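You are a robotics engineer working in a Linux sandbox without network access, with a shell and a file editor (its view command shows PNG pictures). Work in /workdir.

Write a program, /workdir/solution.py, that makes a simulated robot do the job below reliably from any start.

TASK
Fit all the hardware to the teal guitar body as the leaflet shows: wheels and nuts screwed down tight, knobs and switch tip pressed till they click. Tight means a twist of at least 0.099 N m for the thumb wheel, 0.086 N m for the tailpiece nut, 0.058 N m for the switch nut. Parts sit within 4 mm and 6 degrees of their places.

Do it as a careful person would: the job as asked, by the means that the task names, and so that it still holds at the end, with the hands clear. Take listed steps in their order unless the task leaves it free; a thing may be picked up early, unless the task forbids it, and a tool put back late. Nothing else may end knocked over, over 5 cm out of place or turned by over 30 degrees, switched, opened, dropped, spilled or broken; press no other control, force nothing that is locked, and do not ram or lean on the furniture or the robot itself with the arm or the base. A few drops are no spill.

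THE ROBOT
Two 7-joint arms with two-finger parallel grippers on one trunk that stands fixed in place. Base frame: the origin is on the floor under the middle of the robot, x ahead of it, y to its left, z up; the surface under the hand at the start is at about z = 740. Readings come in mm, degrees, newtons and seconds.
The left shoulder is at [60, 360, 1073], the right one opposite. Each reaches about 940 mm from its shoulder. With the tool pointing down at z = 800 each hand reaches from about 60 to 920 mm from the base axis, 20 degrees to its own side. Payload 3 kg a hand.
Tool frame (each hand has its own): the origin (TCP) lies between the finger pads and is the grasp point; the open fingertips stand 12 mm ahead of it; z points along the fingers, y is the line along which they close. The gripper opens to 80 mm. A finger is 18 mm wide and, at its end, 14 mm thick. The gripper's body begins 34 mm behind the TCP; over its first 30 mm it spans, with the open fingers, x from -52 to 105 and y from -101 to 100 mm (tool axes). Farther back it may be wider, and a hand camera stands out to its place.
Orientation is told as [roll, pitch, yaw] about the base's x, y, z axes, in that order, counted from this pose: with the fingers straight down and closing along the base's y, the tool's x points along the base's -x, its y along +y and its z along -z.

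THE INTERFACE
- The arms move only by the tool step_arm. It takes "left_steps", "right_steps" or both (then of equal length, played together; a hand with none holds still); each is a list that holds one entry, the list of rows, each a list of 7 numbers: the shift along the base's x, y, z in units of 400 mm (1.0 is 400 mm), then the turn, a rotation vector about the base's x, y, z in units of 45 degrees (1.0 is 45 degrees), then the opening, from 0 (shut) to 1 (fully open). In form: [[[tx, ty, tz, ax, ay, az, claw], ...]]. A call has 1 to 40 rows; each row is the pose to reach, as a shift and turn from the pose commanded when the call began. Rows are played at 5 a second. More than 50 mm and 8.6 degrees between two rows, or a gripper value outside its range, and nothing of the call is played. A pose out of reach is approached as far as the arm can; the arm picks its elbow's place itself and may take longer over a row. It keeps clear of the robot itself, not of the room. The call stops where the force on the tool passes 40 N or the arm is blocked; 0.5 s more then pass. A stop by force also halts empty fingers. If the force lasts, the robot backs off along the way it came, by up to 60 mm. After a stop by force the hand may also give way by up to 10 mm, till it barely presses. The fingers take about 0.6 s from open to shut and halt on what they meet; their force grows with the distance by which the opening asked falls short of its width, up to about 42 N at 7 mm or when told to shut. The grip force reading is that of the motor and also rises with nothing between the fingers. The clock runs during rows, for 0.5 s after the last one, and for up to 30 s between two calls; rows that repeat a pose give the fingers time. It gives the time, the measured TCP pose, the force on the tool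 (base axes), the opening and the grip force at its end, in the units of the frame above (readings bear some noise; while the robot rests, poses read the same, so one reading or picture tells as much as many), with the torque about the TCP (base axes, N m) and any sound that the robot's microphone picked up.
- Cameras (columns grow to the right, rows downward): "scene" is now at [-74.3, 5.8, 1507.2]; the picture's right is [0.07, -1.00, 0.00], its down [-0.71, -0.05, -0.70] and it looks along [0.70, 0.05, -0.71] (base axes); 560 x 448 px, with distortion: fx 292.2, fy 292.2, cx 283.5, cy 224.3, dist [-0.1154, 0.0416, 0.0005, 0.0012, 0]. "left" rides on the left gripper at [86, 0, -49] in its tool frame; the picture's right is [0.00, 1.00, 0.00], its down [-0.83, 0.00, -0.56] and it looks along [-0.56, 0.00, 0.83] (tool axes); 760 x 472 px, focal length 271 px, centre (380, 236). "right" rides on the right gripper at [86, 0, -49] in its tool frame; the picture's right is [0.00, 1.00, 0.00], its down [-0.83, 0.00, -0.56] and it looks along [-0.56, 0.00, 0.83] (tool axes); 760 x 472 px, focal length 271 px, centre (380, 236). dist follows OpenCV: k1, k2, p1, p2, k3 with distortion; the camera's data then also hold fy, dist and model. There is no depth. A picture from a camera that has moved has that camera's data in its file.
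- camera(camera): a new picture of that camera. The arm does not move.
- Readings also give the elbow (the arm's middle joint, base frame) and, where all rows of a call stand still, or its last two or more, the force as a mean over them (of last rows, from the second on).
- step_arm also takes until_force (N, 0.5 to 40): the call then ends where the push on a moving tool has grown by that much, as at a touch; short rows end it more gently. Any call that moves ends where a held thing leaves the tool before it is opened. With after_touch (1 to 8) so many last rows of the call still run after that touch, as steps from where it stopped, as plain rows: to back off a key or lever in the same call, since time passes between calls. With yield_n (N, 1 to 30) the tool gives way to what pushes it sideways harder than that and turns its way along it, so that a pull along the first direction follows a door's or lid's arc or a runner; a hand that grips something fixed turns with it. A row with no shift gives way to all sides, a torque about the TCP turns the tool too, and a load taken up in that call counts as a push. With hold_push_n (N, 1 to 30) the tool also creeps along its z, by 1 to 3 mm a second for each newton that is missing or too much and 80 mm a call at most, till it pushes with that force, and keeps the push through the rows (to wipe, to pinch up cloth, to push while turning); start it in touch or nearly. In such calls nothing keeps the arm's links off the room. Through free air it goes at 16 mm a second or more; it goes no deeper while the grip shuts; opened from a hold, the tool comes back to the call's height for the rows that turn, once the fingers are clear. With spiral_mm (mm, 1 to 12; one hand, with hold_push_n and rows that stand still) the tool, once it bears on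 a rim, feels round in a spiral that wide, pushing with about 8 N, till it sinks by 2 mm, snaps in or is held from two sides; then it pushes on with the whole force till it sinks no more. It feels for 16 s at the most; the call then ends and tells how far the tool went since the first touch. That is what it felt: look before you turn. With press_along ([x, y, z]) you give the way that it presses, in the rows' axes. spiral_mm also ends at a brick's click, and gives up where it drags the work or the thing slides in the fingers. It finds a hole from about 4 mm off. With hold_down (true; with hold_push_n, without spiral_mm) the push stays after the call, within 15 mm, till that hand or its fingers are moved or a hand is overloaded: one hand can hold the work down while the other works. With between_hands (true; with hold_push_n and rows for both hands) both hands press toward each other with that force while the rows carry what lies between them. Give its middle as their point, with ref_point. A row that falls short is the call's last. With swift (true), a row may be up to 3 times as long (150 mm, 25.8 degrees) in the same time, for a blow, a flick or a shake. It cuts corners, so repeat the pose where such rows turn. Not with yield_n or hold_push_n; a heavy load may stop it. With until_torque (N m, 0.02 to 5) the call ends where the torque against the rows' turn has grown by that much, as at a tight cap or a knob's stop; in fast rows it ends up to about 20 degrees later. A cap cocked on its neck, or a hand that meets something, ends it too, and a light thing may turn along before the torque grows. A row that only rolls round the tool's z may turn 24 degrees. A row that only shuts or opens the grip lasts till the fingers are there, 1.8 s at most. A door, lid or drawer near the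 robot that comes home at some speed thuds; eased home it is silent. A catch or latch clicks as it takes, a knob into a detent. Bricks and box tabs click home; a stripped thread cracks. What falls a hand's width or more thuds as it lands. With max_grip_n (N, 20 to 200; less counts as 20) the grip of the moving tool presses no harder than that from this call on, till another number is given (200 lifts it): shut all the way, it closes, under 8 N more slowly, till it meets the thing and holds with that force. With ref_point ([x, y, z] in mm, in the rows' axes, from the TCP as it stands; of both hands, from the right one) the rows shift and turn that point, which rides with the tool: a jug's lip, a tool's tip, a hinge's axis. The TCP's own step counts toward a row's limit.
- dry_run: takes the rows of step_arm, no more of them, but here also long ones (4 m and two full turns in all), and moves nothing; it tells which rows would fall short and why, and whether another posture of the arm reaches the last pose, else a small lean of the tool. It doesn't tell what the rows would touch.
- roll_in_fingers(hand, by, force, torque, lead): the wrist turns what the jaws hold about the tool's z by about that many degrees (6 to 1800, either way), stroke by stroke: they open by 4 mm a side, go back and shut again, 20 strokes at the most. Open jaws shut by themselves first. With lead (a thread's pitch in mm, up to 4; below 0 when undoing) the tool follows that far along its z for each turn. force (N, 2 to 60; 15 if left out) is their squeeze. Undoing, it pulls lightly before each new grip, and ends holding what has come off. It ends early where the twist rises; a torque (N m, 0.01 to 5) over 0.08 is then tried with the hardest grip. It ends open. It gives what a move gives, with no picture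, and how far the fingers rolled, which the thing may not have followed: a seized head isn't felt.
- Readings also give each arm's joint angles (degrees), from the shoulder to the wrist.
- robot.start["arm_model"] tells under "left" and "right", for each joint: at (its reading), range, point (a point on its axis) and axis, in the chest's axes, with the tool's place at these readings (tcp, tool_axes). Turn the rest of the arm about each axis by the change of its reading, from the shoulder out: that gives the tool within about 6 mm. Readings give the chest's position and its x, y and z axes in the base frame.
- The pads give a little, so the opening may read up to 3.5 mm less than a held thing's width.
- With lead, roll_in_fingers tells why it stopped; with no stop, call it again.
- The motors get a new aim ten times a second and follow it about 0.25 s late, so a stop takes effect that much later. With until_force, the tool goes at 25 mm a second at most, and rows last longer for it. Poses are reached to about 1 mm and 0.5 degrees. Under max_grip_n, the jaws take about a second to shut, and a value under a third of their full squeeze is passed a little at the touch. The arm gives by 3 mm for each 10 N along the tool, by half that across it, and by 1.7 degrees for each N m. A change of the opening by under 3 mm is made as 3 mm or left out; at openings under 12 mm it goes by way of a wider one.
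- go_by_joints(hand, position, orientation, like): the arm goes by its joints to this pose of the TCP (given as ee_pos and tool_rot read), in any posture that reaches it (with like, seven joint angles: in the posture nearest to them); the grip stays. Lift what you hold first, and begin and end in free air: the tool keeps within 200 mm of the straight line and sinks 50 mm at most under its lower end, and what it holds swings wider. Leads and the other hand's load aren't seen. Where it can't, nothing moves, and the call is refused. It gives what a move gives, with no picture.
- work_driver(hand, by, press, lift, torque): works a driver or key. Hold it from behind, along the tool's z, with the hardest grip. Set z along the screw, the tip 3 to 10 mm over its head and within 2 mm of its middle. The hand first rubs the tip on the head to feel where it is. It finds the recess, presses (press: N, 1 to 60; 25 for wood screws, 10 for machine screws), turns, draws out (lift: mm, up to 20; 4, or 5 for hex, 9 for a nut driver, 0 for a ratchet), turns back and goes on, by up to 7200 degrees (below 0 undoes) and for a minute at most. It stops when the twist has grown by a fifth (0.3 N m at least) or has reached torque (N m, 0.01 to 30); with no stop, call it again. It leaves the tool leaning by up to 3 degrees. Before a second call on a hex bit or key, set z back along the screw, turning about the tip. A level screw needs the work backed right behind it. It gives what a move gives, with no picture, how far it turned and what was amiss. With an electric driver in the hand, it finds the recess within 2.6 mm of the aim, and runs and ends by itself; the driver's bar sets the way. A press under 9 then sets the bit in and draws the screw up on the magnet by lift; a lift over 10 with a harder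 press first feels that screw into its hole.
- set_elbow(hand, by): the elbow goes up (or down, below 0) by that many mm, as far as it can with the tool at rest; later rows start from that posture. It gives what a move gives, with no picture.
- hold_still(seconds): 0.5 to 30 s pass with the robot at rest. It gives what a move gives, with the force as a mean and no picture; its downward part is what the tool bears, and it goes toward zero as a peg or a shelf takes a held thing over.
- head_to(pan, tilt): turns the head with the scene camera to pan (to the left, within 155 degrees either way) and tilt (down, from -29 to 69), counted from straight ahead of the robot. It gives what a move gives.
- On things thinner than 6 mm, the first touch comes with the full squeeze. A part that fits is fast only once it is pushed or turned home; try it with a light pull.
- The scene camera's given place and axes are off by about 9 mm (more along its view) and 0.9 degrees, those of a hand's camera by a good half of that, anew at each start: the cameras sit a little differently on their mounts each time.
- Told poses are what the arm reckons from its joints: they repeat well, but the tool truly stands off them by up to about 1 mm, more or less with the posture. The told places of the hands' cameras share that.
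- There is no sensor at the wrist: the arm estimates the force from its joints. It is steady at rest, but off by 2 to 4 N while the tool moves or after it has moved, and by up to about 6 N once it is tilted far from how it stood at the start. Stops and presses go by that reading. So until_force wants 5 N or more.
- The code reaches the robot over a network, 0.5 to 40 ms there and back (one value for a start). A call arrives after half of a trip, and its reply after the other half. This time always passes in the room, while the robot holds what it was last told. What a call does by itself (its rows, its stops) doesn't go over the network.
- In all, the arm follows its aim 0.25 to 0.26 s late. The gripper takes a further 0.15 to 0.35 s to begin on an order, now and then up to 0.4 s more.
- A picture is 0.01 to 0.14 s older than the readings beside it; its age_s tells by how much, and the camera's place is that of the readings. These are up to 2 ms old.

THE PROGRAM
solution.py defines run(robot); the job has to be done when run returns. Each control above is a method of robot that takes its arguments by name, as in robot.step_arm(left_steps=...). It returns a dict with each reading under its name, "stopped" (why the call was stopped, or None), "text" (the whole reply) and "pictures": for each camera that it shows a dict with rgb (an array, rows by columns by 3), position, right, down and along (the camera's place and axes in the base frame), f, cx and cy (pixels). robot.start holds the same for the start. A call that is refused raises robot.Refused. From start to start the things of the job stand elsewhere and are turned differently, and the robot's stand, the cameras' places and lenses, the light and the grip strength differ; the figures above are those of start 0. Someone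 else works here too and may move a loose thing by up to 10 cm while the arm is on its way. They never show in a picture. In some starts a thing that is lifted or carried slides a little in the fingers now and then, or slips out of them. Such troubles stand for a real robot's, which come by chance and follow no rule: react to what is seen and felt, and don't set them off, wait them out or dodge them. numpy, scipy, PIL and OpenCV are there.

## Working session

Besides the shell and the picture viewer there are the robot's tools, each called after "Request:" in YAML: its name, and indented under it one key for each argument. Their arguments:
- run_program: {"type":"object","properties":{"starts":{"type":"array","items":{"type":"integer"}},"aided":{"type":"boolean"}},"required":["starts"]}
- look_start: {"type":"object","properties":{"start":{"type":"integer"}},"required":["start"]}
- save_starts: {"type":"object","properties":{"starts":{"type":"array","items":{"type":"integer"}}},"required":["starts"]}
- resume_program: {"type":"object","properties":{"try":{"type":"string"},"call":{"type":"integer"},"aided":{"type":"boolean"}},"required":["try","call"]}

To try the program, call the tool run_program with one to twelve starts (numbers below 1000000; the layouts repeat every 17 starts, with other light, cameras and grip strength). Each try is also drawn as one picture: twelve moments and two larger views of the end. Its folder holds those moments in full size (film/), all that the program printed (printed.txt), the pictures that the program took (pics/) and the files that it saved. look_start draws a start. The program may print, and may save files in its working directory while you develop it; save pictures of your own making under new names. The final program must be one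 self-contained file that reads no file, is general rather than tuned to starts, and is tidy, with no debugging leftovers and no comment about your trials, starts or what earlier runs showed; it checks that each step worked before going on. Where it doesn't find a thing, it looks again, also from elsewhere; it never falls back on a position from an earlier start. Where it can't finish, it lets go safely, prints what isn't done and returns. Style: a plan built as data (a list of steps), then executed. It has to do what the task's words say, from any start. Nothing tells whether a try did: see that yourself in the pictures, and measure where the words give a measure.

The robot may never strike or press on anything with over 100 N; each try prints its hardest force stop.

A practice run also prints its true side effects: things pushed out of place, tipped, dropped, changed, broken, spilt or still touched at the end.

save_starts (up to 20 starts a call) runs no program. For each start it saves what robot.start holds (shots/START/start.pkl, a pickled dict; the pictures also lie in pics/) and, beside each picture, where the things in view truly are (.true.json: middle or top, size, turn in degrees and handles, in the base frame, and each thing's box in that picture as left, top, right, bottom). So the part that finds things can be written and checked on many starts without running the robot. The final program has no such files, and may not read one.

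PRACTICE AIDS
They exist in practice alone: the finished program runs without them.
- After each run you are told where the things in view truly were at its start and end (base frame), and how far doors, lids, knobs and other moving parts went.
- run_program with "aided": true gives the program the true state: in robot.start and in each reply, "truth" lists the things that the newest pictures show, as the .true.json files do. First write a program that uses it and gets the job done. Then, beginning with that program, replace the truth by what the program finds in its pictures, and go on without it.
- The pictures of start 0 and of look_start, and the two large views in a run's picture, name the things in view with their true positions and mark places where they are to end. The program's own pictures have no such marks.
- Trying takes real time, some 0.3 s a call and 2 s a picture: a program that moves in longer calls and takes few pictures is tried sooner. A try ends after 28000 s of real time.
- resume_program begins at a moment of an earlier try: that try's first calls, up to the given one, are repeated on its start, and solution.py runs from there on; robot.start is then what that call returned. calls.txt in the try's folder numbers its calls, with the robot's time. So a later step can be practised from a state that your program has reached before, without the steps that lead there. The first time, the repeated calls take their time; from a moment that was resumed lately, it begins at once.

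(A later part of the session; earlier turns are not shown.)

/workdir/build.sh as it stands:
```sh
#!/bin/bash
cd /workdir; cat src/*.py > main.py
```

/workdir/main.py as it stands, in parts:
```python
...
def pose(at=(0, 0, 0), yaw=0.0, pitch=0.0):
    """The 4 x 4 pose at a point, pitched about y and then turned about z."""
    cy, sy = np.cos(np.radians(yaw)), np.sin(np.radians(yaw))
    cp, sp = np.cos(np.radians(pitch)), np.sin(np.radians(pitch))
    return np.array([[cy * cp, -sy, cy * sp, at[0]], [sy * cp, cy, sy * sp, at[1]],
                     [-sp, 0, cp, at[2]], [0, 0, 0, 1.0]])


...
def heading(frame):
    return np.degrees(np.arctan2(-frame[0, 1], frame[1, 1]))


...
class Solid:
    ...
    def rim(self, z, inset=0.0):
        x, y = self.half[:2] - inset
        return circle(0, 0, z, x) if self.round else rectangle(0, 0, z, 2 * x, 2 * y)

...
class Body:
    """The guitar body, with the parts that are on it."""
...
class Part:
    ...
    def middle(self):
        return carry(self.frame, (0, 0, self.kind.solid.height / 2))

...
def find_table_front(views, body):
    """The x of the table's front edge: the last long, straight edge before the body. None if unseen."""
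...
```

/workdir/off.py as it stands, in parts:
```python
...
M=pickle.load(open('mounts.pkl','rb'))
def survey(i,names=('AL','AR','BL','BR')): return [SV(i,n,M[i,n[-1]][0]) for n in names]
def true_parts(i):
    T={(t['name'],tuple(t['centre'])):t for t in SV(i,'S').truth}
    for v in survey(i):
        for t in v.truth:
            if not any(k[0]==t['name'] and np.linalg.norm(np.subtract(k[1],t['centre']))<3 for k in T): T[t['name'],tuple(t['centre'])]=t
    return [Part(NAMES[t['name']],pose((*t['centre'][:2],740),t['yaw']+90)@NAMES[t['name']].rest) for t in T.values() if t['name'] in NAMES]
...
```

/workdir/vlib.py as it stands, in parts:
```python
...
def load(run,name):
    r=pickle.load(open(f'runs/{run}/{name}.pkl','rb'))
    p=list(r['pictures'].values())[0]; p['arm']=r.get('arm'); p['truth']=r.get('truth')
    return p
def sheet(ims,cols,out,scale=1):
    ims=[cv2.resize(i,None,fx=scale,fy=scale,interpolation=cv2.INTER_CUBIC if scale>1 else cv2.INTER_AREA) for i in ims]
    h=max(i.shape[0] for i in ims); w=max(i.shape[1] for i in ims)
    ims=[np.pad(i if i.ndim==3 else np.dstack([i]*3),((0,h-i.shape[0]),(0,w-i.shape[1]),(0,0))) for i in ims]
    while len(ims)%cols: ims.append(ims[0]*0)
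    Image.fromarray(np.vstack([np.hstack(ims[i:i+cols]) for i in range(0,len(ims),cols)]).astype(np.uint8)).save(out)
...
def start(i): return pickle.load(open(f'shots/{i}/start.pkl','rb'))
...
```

View /workdir/start0/pics/000_scene.png

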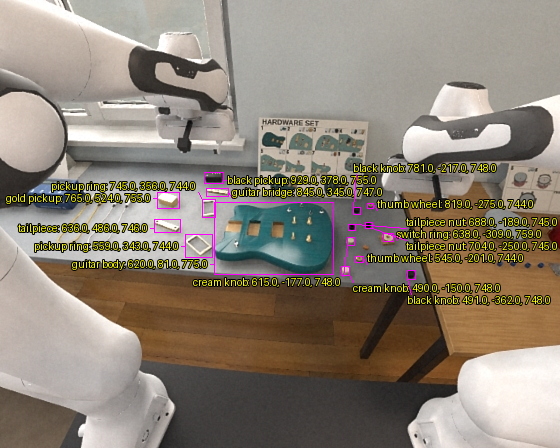

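```bash
cd /workdir; ./build.sh; cat > t8.py <<'E'
from off import *
ab={'tailpiece':'TP','bridge':'BR','black pickup':'BP','gold pickup':'GP','pickup ring':'PR','thumb wheel':'W','tailpiece nut':'N','switch ring':'SR','switch nut':'SN','switch tip':'ST','cream knob':'CK','black knob':'BK'}
for i in vlib.STARTS:
    b=M[i,'R'][1]; P=true_parts(i)
    print(i,'body',b[:2,3].round(),round(heading(b)),' '.join(f"{ab[p.kind.name]}({p.middle[0]:.0f},{p.middle[1]:.0f})" for p in P))
E
python t8.py; python - <<'E'
import pickle
s=pickle.load(open('/workdir/shots/3/start.pkl','rb'))
print(s.keys()); import pprint; pprint.pprint(s['arm_model'])
E
```

```text
0 body [620.  77.] 89 GP(765,524) PR(745,356) BP(929,378) PR(559,343) BR(845,345) TP(636,486) SR(638,-309) W(545,-201) N(688,-189) W(819,-275) N(704,-250) CK(615,-177) CK(490,-150) BK(491,-362) BK(781,-217)
1 body [653.  79.] -87 GP(535,333) PR(634,384) BP(684,542) PR(727,438) BR(834,491) TP(926,437) SR(595,-329) W(655,-215) N(694,-296) W(685,-168) N(508,-284) CK(751,-278) CK(901,-244) BK(799,-271) BK(567,-192)
2 body [460. -10.] -90 GP(410,268) PR(497,422) BP(352,410) PR(635,397) BR(739,208) TP(589,280) SR(383,-282) W(279,-95) N(519,-340) W(577,-327) N(389,-339) CK(447,-462) CK(450,-273) BK(470,-337) BK(456,-391)
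3 body [497. -15.] -91 GP(421,232) PR(523,453) BP(343,373) PR(470,352) BR(687,244) TP(671,340) SR(430,-417) W(725,-464) N(559,-434) W(352,-336) N(603,-379) CK(416,-268) CK(362,-401) BK(525,-297) BK(712,-347)
4 body [496.  10.] -84 GP(557,365) PR(385,276) BP(405,350) PR(434,481) BR(773,388) TP(782,163) SR(405,-399) W(494,-247) N(382,-281) W(539,-422) N(447,-285) CK(476,-377) CK(618,-384) BK(555,-327) BK(615,-254)
5 body [463. -58.] -88 GP(326,305) PR(580,403) BP(415,202) PR(464,321) BR(679,197) TP(602,222) SR(359,-366) W(279,-168) N(498,-309) W(505,-401) N(456,-372) CK(295,-384) CK(711,-509) BK(624,-503) BK(397,-300)
6 body [479. -58.] -91 GP(395,270) PR(454,359) BP(322,393) PR(638,287) BR(521,233) TP(753,271) SR(376,-453) W(477,-303) N(338,-311) W(328,-513) N(268,-101) CK(286,-203) CK(452,-416) BK(345,-368) BK(673,-420)
7 body [567. -13.] -90 GP(427,273) PR(707,370) BP(573,395) PR(435,429) BR(592,238) TP(769,274) SR(569,-323) W(456,-364) N(628,-292) W(387,-422) N(466,-246) CK(505,-410) CK(480,-471) BK(412,-268) BK(642,-450)
8 body [441. -22.] -93 GP(748,284) PR(710,172) BP(319,340) PR(388,230) BR(502,226) TP(593,247) SR(382,-470) W(344,-278) N(639,-408) W(584,-473) N(368,-371) CK(447,-460) CK(649,-477) BK(560,-290) BK(507,-480)
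9 body [552.  12.] -85 GP(463,392) PR(617,263) BP(420,251) PR(599,440) BR(769,415) TP(700,396) SR(625,-338) W(540,-352) N(698,-441) W(476,-305) N(465,-415) CK(458,-357) CK(481,-234) BK(647,-405) BK(559,-287)
10 body [560. -12.] -90 GP(442,300) PR(681,258) BP(569,252) PR(619,444) BR(799,171) TP(778,273) SR(541,-279) W(430,-407) N(648,-286) W(380,-32) N(814,-365) CK(534,-440) CK(620,-390) BK(672,-451) BK(413,-265)
11 body [666.  87.] -90 GP(604,338) PR(734,351) BP(609,508) PR(523,456) BR(679,420) TP(818,442) SR(611,-304) W(637,-364) N(594,-238) W(675,-232) N(647,-148) CK(728,-154) CK(541,-259) BK(569,-150) BK(491,-301) SN(742,-266) ST(816,-258)
12 body [575.   2.] -93 GP(474,449) PR(717,394) BP(451,375) PR(574,305) BR(828,236) TP(841,322) SR(579,-373) W(382,-25) N(634,-364) W(400,-266) N(556,-284) CK(473,-384) CK(747,-411) BK(520,-424) BK(450,-244)
13 body [450. -64.] -88 GP(383,362) PR(425,195) BP(384,286) PR(316,197) BR(631,331) TP(521,296) SR(352,-345) W(534,-296) N(332,-433) W(362,-493) N(527,-359) CK(552,-425) CK(293,-368) BK(452,-340) BK(710,-459)
15 body [619. -60.] -91 GP(509,216) PR(494,390) BP(676,199) PR(693,354) BR(821,108) TP(861,315) SR(508,-451) W(642,-479) N(662,-354) W(564,-370) N(588,-531) CK(468,-525) CK(581,-429) BK(599,-296) BK(482,-349)
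16 body [517. -84.] -90 GP(484,166) PR(596,213) BP(445,356) PR(589,425) BR(770,138) TP(352,256) SR(497,-472) W(360,-373) N(617,-505) W(614,-335) N(308,-297) CK(333,-138) CK(317,-228) BK(562,-475) BK(723,-418)
dict_keys(['stopped', 'text', 't', 'left_ee_pos', 'left_tool_rot', 'left_ft_force', 'left_ft_torque', 'left_finger_gap', 'left_finger_force', 'left_joint angles', 'left_elbow', 'right_ee_pos', 'right_tool_rot', 'right_ft_force', 'right_ft_torque', 'right_finger_gap', 'right_finger_force', 'right_joint angles', 'right_elbow', 'chest position', 'chest axes', 'head pan, tilt', 'pictures', 'arm_model'])
{'left': {'at': [21.28, -9.19, 5.61, 127.51, 0.98, 61.69, 26.29],
          'axis': [[0.0, 0.0, -1.0],
                   [0.363, 0.9318, 0.0],
                   [0.1487, -0.0579, -0.9872],
                   [0.4512, 0.8923, 0.0156],
                   [-0.7886, 0.3904, 0.475],
                   [0.444, 0.896, 0.0006],
                   [0.0005, -0.001, 1.0]],
          'point': [[60.0, 360.0, 0.0],
                    [60.0, 360.0, 0.0],
                    [13.0, 378.3, 311.9],
                    [85.6, 341.4, 325.1],
                    [422.9, 172.8, 215.2],
                    [422.9, 172.8, 215.2],
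                    [501.7, 133.8, 108.2]],
          'range': [[-164.0, 164.0],
                    [-99.0, 99.0],
                    [-164.0, 164.0],
                    [6.0, 174.0],
                    [-164.0, 164.0],
                    [-33.0, 179.0],
                    [-209.0, 119.0]],
          'slides': [False, False, False, False, False, False, False],
          'tcp': [501.6, 133.9, 8.2],
          'tool_axes': [[-1.0, 0.0013, 0.0005],
                        [0.0013, 1.0, 0.001],
                        [-0.0005, 0.001, -1.0]]},
 'right': {'at': [1.69, -23.06, 0.48, 140.79, 0.24, 62.38, 1.96],
           'axis': [[0.0, 0.0, 1.0],
                    [-0.0295, 0.9996, 0.0],
                    [-0.3915, -0.0116, 0.9201],
                    [-0.0372, 0.9993, -0.0033],
                    [0.8846, 0.0314, -0.4653],
                    [-0.0352, 0.9994, 0.0005],
                    [-0.002, 0.0004, -1.0]],
           'point': [[60.0, -360.0, 0.0],
                     [60.0, -360.0, 0.0],
                     [-63.7, -363.7, 290.7],
                     [12.1, -360.7, 323.1],
                     [390.2, -347.0, 217.4],
                     [390.2, -347.0, 217.4],
                     [477.9, -343.8, 110.2]],
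           'range': [[-164.0, 164.0],
                     [-99.0, 99.0],
                     [-164.0, 164.0],
                     [6.0, 174.0],
                     [-164.0, 164.0],
                     [-33.0, 179.0],
                     [-209.0, 119.0]],
           'slides': [False, False, False, False, False, False, False],
           'tcp': [477.7, -343.8, 10.2],
           'tool_axes': [[-1.0, -0.001, 0.002],
                         [-0.001, 1.0, 0.0004],
                         [-0.002, 0.0004, -1.0]]}}
```

```bash
cd /workdir; df -h . | tail -1; ls runs/012_start4 runs/012_start4/pics | head -50; cat runs/012_start4/pics/*right*.json | head -c 700; echo; head -30 runs/012_start4/calls.txt | cut -c1-200; cut -c1-260 runs/012_start4/printed.txt | head -40
```

```text
/dev/vda        252G  2.1G   80G   3% /
runs/012_start4:
calls.txt
film
film.png
pics
printed.txt
solution.py
thover.pkl
tight.pkl
tin.pkl
tout.pkl
xhover.pkl
xin.pkl
xout.pkl

runs/012_start4/pics:
000_left.json
000_left.png
000_right.json
000_right.png
000_scene.json
000_scene.png
010_left.json
010_left.png
013_left.json
013_left.png
016_left.json
016_left.png
026_right.json
026_right.png
029_right.json
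029_right.png
033_right.json
033_right.png
041_right.json
041_right.png
048_right.json
048_right.png
055_right.json
055_right.png
059_right.json
059_right.png
067_right.json
067_right.png
070_right.json
070_right.png
{"position": [392.9, -261.7, 1052.8], "right": [-0.0007, 1.0, -0.0008], "down": [0.8267, 0.001, 0.5626], "along": [0.5626, -0.0002, -0.8267], "f": 270.6, "cx": 380.0, "cy": 236.0, "age_s": 0.1}{"position": [357.2, 113.2, 871.0], "right": [0.0025, 1.0, 0.0003], "down": [0.8277, -0.0022, 0.5611], "along": [0.5611, -0.0012, -0.8277], "f": 270.6, "cx": 380.0, "cy": 236.0, "age_s": 0.076}{"position": [357.2, 112.2, 867.8], "right": [-0.0014, 1.0, 0.0064], "down": [0.8256, -0.0025, 0.5642], "along": [0.5642, 0.0061, -0.8256], "f": 270.6, "cx": 380.0, "cy": 236.0, "age_s": 0.088}{"position": [386.9, 177.7, 867.5], "right": [0.7563, 0.6542, -0.0013], "down": [0.5421, -0.6256, 0.5612], "along": [0.36
1 2.4 s step_arm
2 5.1 s step_arm
3 6.4 s step_arm
4 8.1 s step_arm
5 9.4 s step_arm
6 12.1 s step_arm
7 13.7 s step_arm
8 13.7 s camera
9 21.2 s step_arm
10 21.2 s camera
11 22.8 s step_arm
12 23.9 s step_arm
13 23.9 s camera
14 26.2 s step_arm
15 28.0 s step_arm
16 29.3 s step_arm
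17 31.0 s step_arm
18 32.1 s step_arm
19 35.2 s step_arm
20 36.8 s step_arm
21 36.9 s camera
22 43.0 s step_arm
23 43.0 s camera
24 47.8 s step_arm
25 51.3 s step_arm
26 51.3 s camera
27 57.2 s step_arm
28 62.4 s step_arm
29 67.5 s step_arm
30 72.2 s step_arm
grip t 8.1 [782.2 162.8 752.9] [0.1, 0.1, 16.9] F [-2.2 -1.3  3. ] T [ 0.07 -0.32 -0.01] gap 17.6 36.4 | 
    truth tailpiece [([484.0, 117.0, 815.0], 96.0, 0)]
spiral t 21.2 [483.4 116.4 797.6] [0.0, -0.2, 6.6] F [ 0.1 -1.2 -1.7] T [ 0.2  -0.18 -0.07] gap 17.6 36.1 | the left tool went since the first touch: [-1.3, 0.1, -0.3] / stopped in row 11 (left hand): it sank and bears again, or is held from two sides; the com
    truth tailpiece [([483.0, 116.0, 791.0], 97.0, 0)]
    truth tailpiece [([483.0, 116.0, 791.0], 97.0, 0)]
grip t 31.0 [ 447.2 -285.6  752.9] [0.0, 0.1, -0.2] F [ 0.5 -0.5 -0.7] T [0.08 0.07 0.02] gap 20.6 36.2 | 
    truth tailpiece nut [([382.0, -281.0, 745.0], -139.0, 0), ([443.0, 113.0, 813.0], 136.0, 0)]
spiral t 43.0 [443.6 112.4 819.6] [0.4, -0.1, 0.0] F [0.2 1.6 0.3] T [0.   0.12 0.02] gap 20.6 36.1 | the right tool went since the first touch: [0.0, -0.1, -0.1] / stopped in row 11 (right hand): it sank and bears again, or is held from two sides; the command
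    truth tailpiece nut [([382.0, -281.0, 745.0], -139.0, 0), ([443.0, 113.0, 810.0], 136.0, 0)]
stroke [44.9, 32.1, 6.0, 113.9, -5.5, 34.3, 103.7] t 51.3 [443.6 112.7 818.8] [0.0, 0.1, -49.2] F [-1.6  2.1 -0.7] T [-0.24 -0.01  0.05] gap 20.6 36.2 | 
    truth tailpiece nut [([382.0, -281.0, 745.0], -139.0, 0), ([443.0, 113.0, 809.0], -158.0, 0)]
stroke [45.9, 32.2, 5.0, 114.0, -4.8, 34.0, 103.4] t 62.4 [443.9 111.8 817.8] [0.0, 0.0, -49.3] F [-1.3  0.  -0.8] T [ 0.01 -0.01  0.04] gap 20.6 36.2 | 
stroke [44.5, 32.4, 6.4, 113.8, -6.2, 34.4, 103.9] t 72.2 [443.7 112.2 817.4] [-0.2, -0.1, -48.9] F [-0.5  0.5  0.4] T [-0.01 -0.02  0.03] gap 20.6 36.0 | 
    truth tailpiece nut [([382.0, -281.0, 745.0], -139.0, 0), ([443.0, 113.0, 807.0], -30.0, 0)]
stroke [45.7, 32.3, 5.2, 113.8, -5.1, 34.1, 103.5] t 80.8 [443.9 112.5 816.9] [-0.1, -0.1, -49.2] F [-0.5 -0.5  3.3] T [0.02 0.11 0.07] gap 20.8 36.0 | 
stroke [45.2, 32.4, 5.7, 113.9, -5.6, 33.9, 103.6] t 89.6 [443.8 112.3 815.8] [0.0, -0.1, -49.0] F [-0.1  0.3 -0.1] T [ 0.07  0.05 -0.02] gap 21.0 36.0 | 
    truth tailpiece nut [([382.0, -281.0, 745.0], -139.0, 0), ([443.0, 113.0, 805.0], 99.0, 0)]
stroke [45.0, 32.6, 5.9, 113.9, -5.8, 33.8, 103.8] t 98.4 [443.8 112.3 814.9] [0.1, 0.0, -49.0] F [-0.9  1.3 -0.5] T [-0.02 -0.1  -0.06] gap 21.0 35.6 | 
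stroke [44.8, 32.7, 6.1, 113.8, -6.0, 33.8, 103.9] t 107.0 [443.9 112.2 814. ] [0.0, -0.1, -49.0] F [-1.4 -1.5 -0.1] T [0.25 0.08 0.1 ] gap 20.6 36.2 | 
    truth tailpiece nut [([382.0, -281.0, 745.0], -139.0, 0), ([443.0, 113.0, 803.0], -131.0, 0)]
stroke [11.5, 42.2, 40.5, 111.5, -40.4, 41.6, -58.5] t 114.3 [444.3 111.8 813.1] [0.1, -0.3, 134.9] F [-1.2 -1.3 -0.6] T [0.02 0.08 0.06] gap 20.6 35.8 | stopped in row 7 (right hand): the torque grew by the amount asked; the commanded pose is now the measured
    truth tailpiece nut [([382.0, -281.0, 745.0], -139.0, 0), ([443.0, 113.0, 802.0], 121.0, 0)]
slow t 115.6 [444.2 111.8 813.1] [0.2, -0.2, 132.4] F [-1.9 -2.2  0.7] T [-0.07  0.05  0.44] gap 20.6 36.9 | 
slow t 116.9 [443.8 112.2 813.1] [0.1, -0.2, 129.1] F [-0.5  0.7 -0.4] T [ 0.04 -0.24  0.16] gap 20.8 36.1 | 
slow t 118.2 [443.9 112.6 813.1] [0.0, -0.3, 126.1] F [-0.8 -0.7  0.3] T [0.14 0.01 0.46] gap 20.8 35.8 | 
slow t 119.5 [444.1 112.4 813.1] [0.0, -0.3, 123.0] F [-2.2 -0.1  1. ] T [0.05 0.14 0.44] gap 21.0 35.7 | 
slow t 120.9 [444.1 112.4 813.1] [-0.1, -0.2, 120.0] F [-2.1 -1.7  0.6] T [ 0.2  -0.05  0.21] gap 21.0 36.1 | 
slow t 122.2 [444.  112.6 813.1] [-0.1, -0.3, 117.0] F [-0.4  1.9  0.2] T [-0.04  0.2   0.25] gap 21.0 35.9 | 
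    truth tailpiece nut [([382.0, -281.0, 745.0], -139.0, 0), ([443.0, 113.0, 802.0], 121.0, 0)]
    truth tailpiece nut [([382.0, -281.0, 745.0], -139.0, 0), ([443.0, 113.0, 802.0], 121.0, 0)]
```

```bash
cd /workdir; cut -c1-250 runs/012_start10/printed.txt | head -32; cut -c1-250 runs/012_start15/printed.txt | head -20;  cut -c1-250 runs/012_start7/printed.txt | head -20
```

```text
grip t 7.2 [ 534.  -440.1  755.8] [0.0, 0.0, 0.0] F [ 0.9  0.6 -0.3] T [ 0.04  0.03 -0.13] gap 23.5 41.1 | 
    truth cream knob [([464.0, 20.0, 807.0], -16.0, 0), ([620.0, -390.0, 748.0], -164.0, 0)]
spiral t 18.8 [463.6  20.4 802.1] [0.5, -0.3, 0.3] F [0.8 0.2 0.6] T [ 0.32  0.   -0.11] gap 23.5 40.8 | the right tool went since the first touch: [-0.4, -0.5, 0.2] / stopped in row 11 (right hand): it sank and bears again, or is held from two sides
    truth cream knob [([464.0, 21.0, 794.0], -16.0, 1), ([620.0, -390.0, 748.0], -164.0, 0)]
press t 20.0 [463.7  20.6 802. ] [0.0, -0.3, 0.3] F [ 0.8 -0.3  2.8] T [ 0.33  0.   -0.08] gap 23.5 41.5 | 
press t 21.1 [464.   20.7 802. ] [0.0, -0.3, 0.3] F [ 0.5 -0.7  5. ] T [ 0.32  0.02 -0.07] gap 23.5 40.7 | 
press t 22.2 [464.   20.7 801.9] [0.1, -0.3, 0.3] F [0.  0.5 6.9] T [ 0.31  0.06 -0.07] gap 23.5 41.2 | 
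press t 23.4 [464.1  20.8 801.9] [0.1, -0.3, 0.3] F [-1.   0.1  9.1] T [ 0.31  0.03 -0.08] gap 23.5 40.4 | 
press t 24.5 [464.1  20.9 801.9] [0.1, -0.3, 0.3] F [-1.7 -0.6 11.6] T [ 0.31  0.04 -0.07] gap 23.5 40.6 | 
press t 25.6 [463.9  21.  801.7] [0.1, -0.3, 0.3] F [-2.3 -1.6 13.7] T [ 0.31  0.07 -0.07] gap 23.5 40.8 | 
press t 26.8 [463.9  21.1 801.7] [0.1, -0.4, 0.3] F [-3.1 -2.3 15.8] T [ 0.29  0.06 -0.07] gap 23.5 40.5 | 
press t 27.9 [463.9  21.1 801.7] [0.1, -0.4, 0.3] F [-4.  -3.  18.6] T [ 0.27  0.08 -0.07] gap 23.5 40.2 | 
press t 29.0 [463.9  21.1 801.6] [0.1, -0.4, 0.3] F [-4.5 -4.  20.7] T [ 0.28  0.08 -0.07] gap 23.5 41.0 | 
press t 30.1 [464.   21.1 801.6] [0.1, -0.4, 0.3] F [-5.2 -4.4 22.9] T [ 0.26  0.08 -0.07] gap 23.5 40.8 | 
press t 31.3 [463.5  20.9 800.7] [0.1, -0.5, 0.3] F [-5.1 -4.6 22.9] T [ 0.3   0.08 -0.03] gap 23.5 40.8 | heard: snap
press t 32.4 [463.5  20.9 800.6] [0.1, -0.6, 0.3] F [-5.9 -5.6 25.6] T [ 0.29  0.05 -0.05] gap 23.5 41.6 | 
press t 33.5 [463.6  20.9 800.4] [0.1, -0.6, 0.3] F [-6.4 -5.8 27.5] T [ 0.24  0.07 -0.06] gap 23.5 41.0 | 
press t 34.7 [463.6  20.9 800.2] [0.1, -0.5, 0.3] F [-6.3 -6.1 27.6] T [ 0.27  0.1  -0.05] gap 23.5 40.9 | 
    truth cream knob [([464.0, 21.0, 793.0], -16.0, 0), ([620.0, -390.0, 748.0], -164.0, 0)]
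pull t 36.9 [463.7  21.  800.3] [0.1, -0.4, 0.3] F [-0.9 -0.5  9.7] T [ 0.35  0.05 -0.04] gap 23.5 41.2 | 
    truth cream knob [([464.0, 21.0, 793.0], -16.0, 0), ([620.0, -390.0, 748.0], -164.0, 0)]
grip t 45.9 [ 413.6 -265.6  767.2] [-0.2, 0.1, -0.1] F [0.  1.4 0.4] T [0.07 0.04 0.07] gap 0.0 27.7 | stops so far: 1, the hardest at 46 N
    truth black knob [([672.0, -451.0, 748.0], -101.0, 0), ([373.0, -303.0, 748.0], 65.0, 0)]
spiral t 60.2 [433.7  54.2 809.1] [0.3, -0.3, -1.3] F [ 8.9 -1.4  8.5] T [ 0.45  0.04 -0.15] gap 0.0 28.4 | the right tool went since the first touch: [-0.2, -9.5, 0.0] / stops so far: 1, the hardest at 46 N
    truth black knob [([672.0, -451.0, 748.0], -101.0, 0), ([373.0, -303.0, 748.0], 65.0, 0)]
    truth black knob [([672.0, -451.0, 748.0], -101.0, 0), ([373.0, -303.0, 748.0], 65.0, 0)]
pull t 62.5 [429.7  53.3 813.5] [0.0, 0.1, -1.1] F [ 0.  -0.8 -0.9] T [ 0.31 -0.03  0.  ] gap 0.0 27.8 | stops so far: 1, the hardest at 46 N
    truth black knob [([672.0, -451.0, 748.0], -101.0, 0), ([373.0, -303.0, 748.0], 65.0, 0)]
grip t 6.9 [ 507.4 -450.6  766. ] [0.0, 0.0, 0.1] F [-1.1  1.3  0.5] T [-0.11  0.07  0.02] gap 34.7 35.9 | 
    truth switch ring [([702.0, -188.0, 809.0], -82.0, 0)]
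spiral t 20.0 [ 701.4 -186.6  794.3] [0.0, 0.1, 0.6] F [0.  1.  2.9] T [0.05 0.2  0.07] gap 34.7 36.0 | the right tool went since the first touch: [-1.3, 0.4, 0.0] / stops so far: 1, the hardest at 40 N / stopped in row 11 (right hand): the force on 
    truth switch ring [([702.0, -187.0, 788.0], -81.0, 0)]
    truth switch ring [([702.0, -187.0, 783.0], -81.0, 0)]
grip t 26.7 [ 647.2 -300.9  753. ] [-0.1, 0.1, -0.3] F [-0.8  0.9  2.1] T [-0.15  0.    0.  ] gap 19.6 35.8 | stops so far: 1, the hardest at 40 N
    truth switch nut []
spiral t 39.4 [ 699.4 -188.6  803.2] [0.0, -0.5, -0.5] F [1.5 0.3 0.1] T [0.07 0.23 0.12] gap 19.6 35.6 | the right tool went since the first touch: [-2.9, -1.8, -0.3] / stops so far: 1, the hardest at 40 N / stopped in row 11 (right hand): it sank a
    truth switch nut []
stroke [27.0, 41.9, -13.0, 100.1, 12.5, 39.6, 77.8] t 44.9 [ 699.4 -188.9  803. ] [-0.1, -0.6, -70.2] F [ 0.4 -0.1  0.6] T [-0.07  0.11  0.13] gap 19.9 35.5 | stops so far: 1, the hardest at 40 N
    truth switch nut []
stroke [14.4, 40.9, 0.6, 100.7, -0.6, 38.0, 17.4] t 51.2 [ 699.9 -188.9  802.4] [0.2, -0.4, -2.1] F [-1.3  1.1  0.4] T [0.01 0.06 0.06] gap 19.9 35.4 | stops so far: 1, the hardest at 40 N / stopped in row 6 (right hand): the torque grew by the amoun
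    truth switch nut []
slow t 52.5 [ 699.9 -189.   802.4] [0.1, -0.4, -5.3] F [-0.1  0.6 -0.1] T [-0.03  0.14 -0.01] gap 19.9 36.4 | stops so far: 1, the hardest at 40 N
slow t 53.9 [ 699.9 -189.   802.4] [0.1, -0.4, -8.2] F [-0.4  1.4  1. ] T [-0.14  0.07  0.01] gap 19.9 35.8 | stops so far: 1, the hardest at 40 N
slow t 55.2 [ 699.9 -189.   802.4] [0.1, -0.4, -11.3] F [-0.3  0.8  0.2] T [-0.08  0.13  0.05] gap 19.9 35.9 | stops so far: 1, the hardest at 40 N
slow t 56.5 [ 699.9 -189.   802.4] [0.1, -0.4, -14.5] F [ 0.3 -0.3  1.1] T [0.07 0.1  0.03] gap 19.9 35.9 | stops so far: 1, the hardest at 40 N
slow t 57.8 [ 699.9 -189.   802.4] [0.1, -0.4, -17.3] F [1.3 0.1 1.2] T [0.03 0.19 0.09] gap 19.9 35.9 | stops so far: 1, the hardest at 40 N
slow t 59.1 [ 699.9 -189.1  802.4] [0.1, -0.4, -20.2] F [ 1.1  1.3 -0.3] T [-0.07  0.28  0.03] gap 19.9 36.0 | stops so far: 1, the hardest at 40 N
    truth switch nut []
grip t 9.8 [572.8 395.  772.3] [0.0, -0.1, -85.9] F [-0.2  1.1  0.6] T [-0.07  0.03 -0.12] gap 37.6 34.1 | 
    truth black pickup [([567.0, -15.0, 800.0], 90.0, 0)]
spiral t 18.8 [566.5 -13.5 798.3] [-0.2, -0.2, 0.3] F [-0.3 -0.5  0.1] T [-0.04 -0.11 -0.07] gap 37.6 34.7 | the left tool went since the first touch: [-0.2, 0.3, -14.2] / stopped in row 11 (left hand): it sank and bears again, or is held from two si
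    truth black pickup [([567.0, -13.0, 781.0], 90.0, 0)]
    truth black pickup [([567.0, -13.0, 781.0], 90.0, 0)]
grip t 29.3 [434.2 429.7 753.1] [0.3, -0.1, 8.9] F [ 0.3 -1.5  2.2] T [0.05 0.03 0.1 ] gap 49.1 34.1 | 
    truth pickup ring [([707.0, 370.0, 744.0], 87.0, 0), ([566.0, -13.0, 803.0], 90.0, 0)]
spiral t 44.6 [563.4 -15.  794.8] [0.0, -0.4, 0.0] F [ 1.  -0.6  2.5] T [-0.04 -0.06 -0.05] gap 49.1 34.1 | the left tool went since the first touch: [-2.3, -0.6, -0.4] / stopped in row 11 (left hand): it sank and bears again, or is held from two sid
    truth pickup ring [([707.0, 370.0, 744.0], 87.0, 0), ([564.0, -15.0, 786.0], 90.0, 0)]
    truth pickup ring [([707.0, 370.0, 744.0], 87.0, 0), ([564.0, -15.0, 786.0], 90.0, 0)]
grip t 52.1 [591.  237.9 752.6] [0.0, 0.0, -42.0] F [0.  0.  1.7] T [-0.05 -0.03  0.02] gap 13.3 33.7 | 
    truth guitar bridge [([566.0, 41.0, 818.0], 90.0, 0)]
spiral t 63.3 [563.8  42.  797.4] [-0.2, -0.1, 0.2] F [ 0.9 -0.4  0.9] T [-0.08 -0.21 -0.04] gap 13.3 33.9 | the left tool went since the first touch: [-1.2, 0.8, -0.3] / stopped in row 11 (left hand): it sank and bears again, or is held from two sid
    truth guitar bridge [([565.0, 42.0, 792.0], 90.0, 0)]
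    truth guitar bridge [([565.0, 42.0, 792.0], 90.0, 0)]
```

```bash
cd /workdir
cat > t9.py <<'E'
from off import *
ims=[]
for i in (0,1):
    A,_,B,_=survey(i); ims+=[A.picture['rgb'],B.picture['rgb']]
    b=Body(M[i,'R'][1]); print(i,find_table_front(survey(i)[:2],b),A.eye,B.eye,[ (p.kind.name,round(heading(p.frame))) for p in true_parts(i) if p.middle[0]>900])
vlib.sheet(ims,2,'v/s1.png')
E
python t9.py
```

```text
0 451.3173674249115 [ 541.32  483.32 1067.08] [ 693.19  462.09 1016.72] [('black pickup', 94)]
1 451.65920885074047 [ 576.62  478.09 1065.42] [ 728.24  457.34 1014.91] [('tailpiece', 83), ('cream knob', 8)]
```

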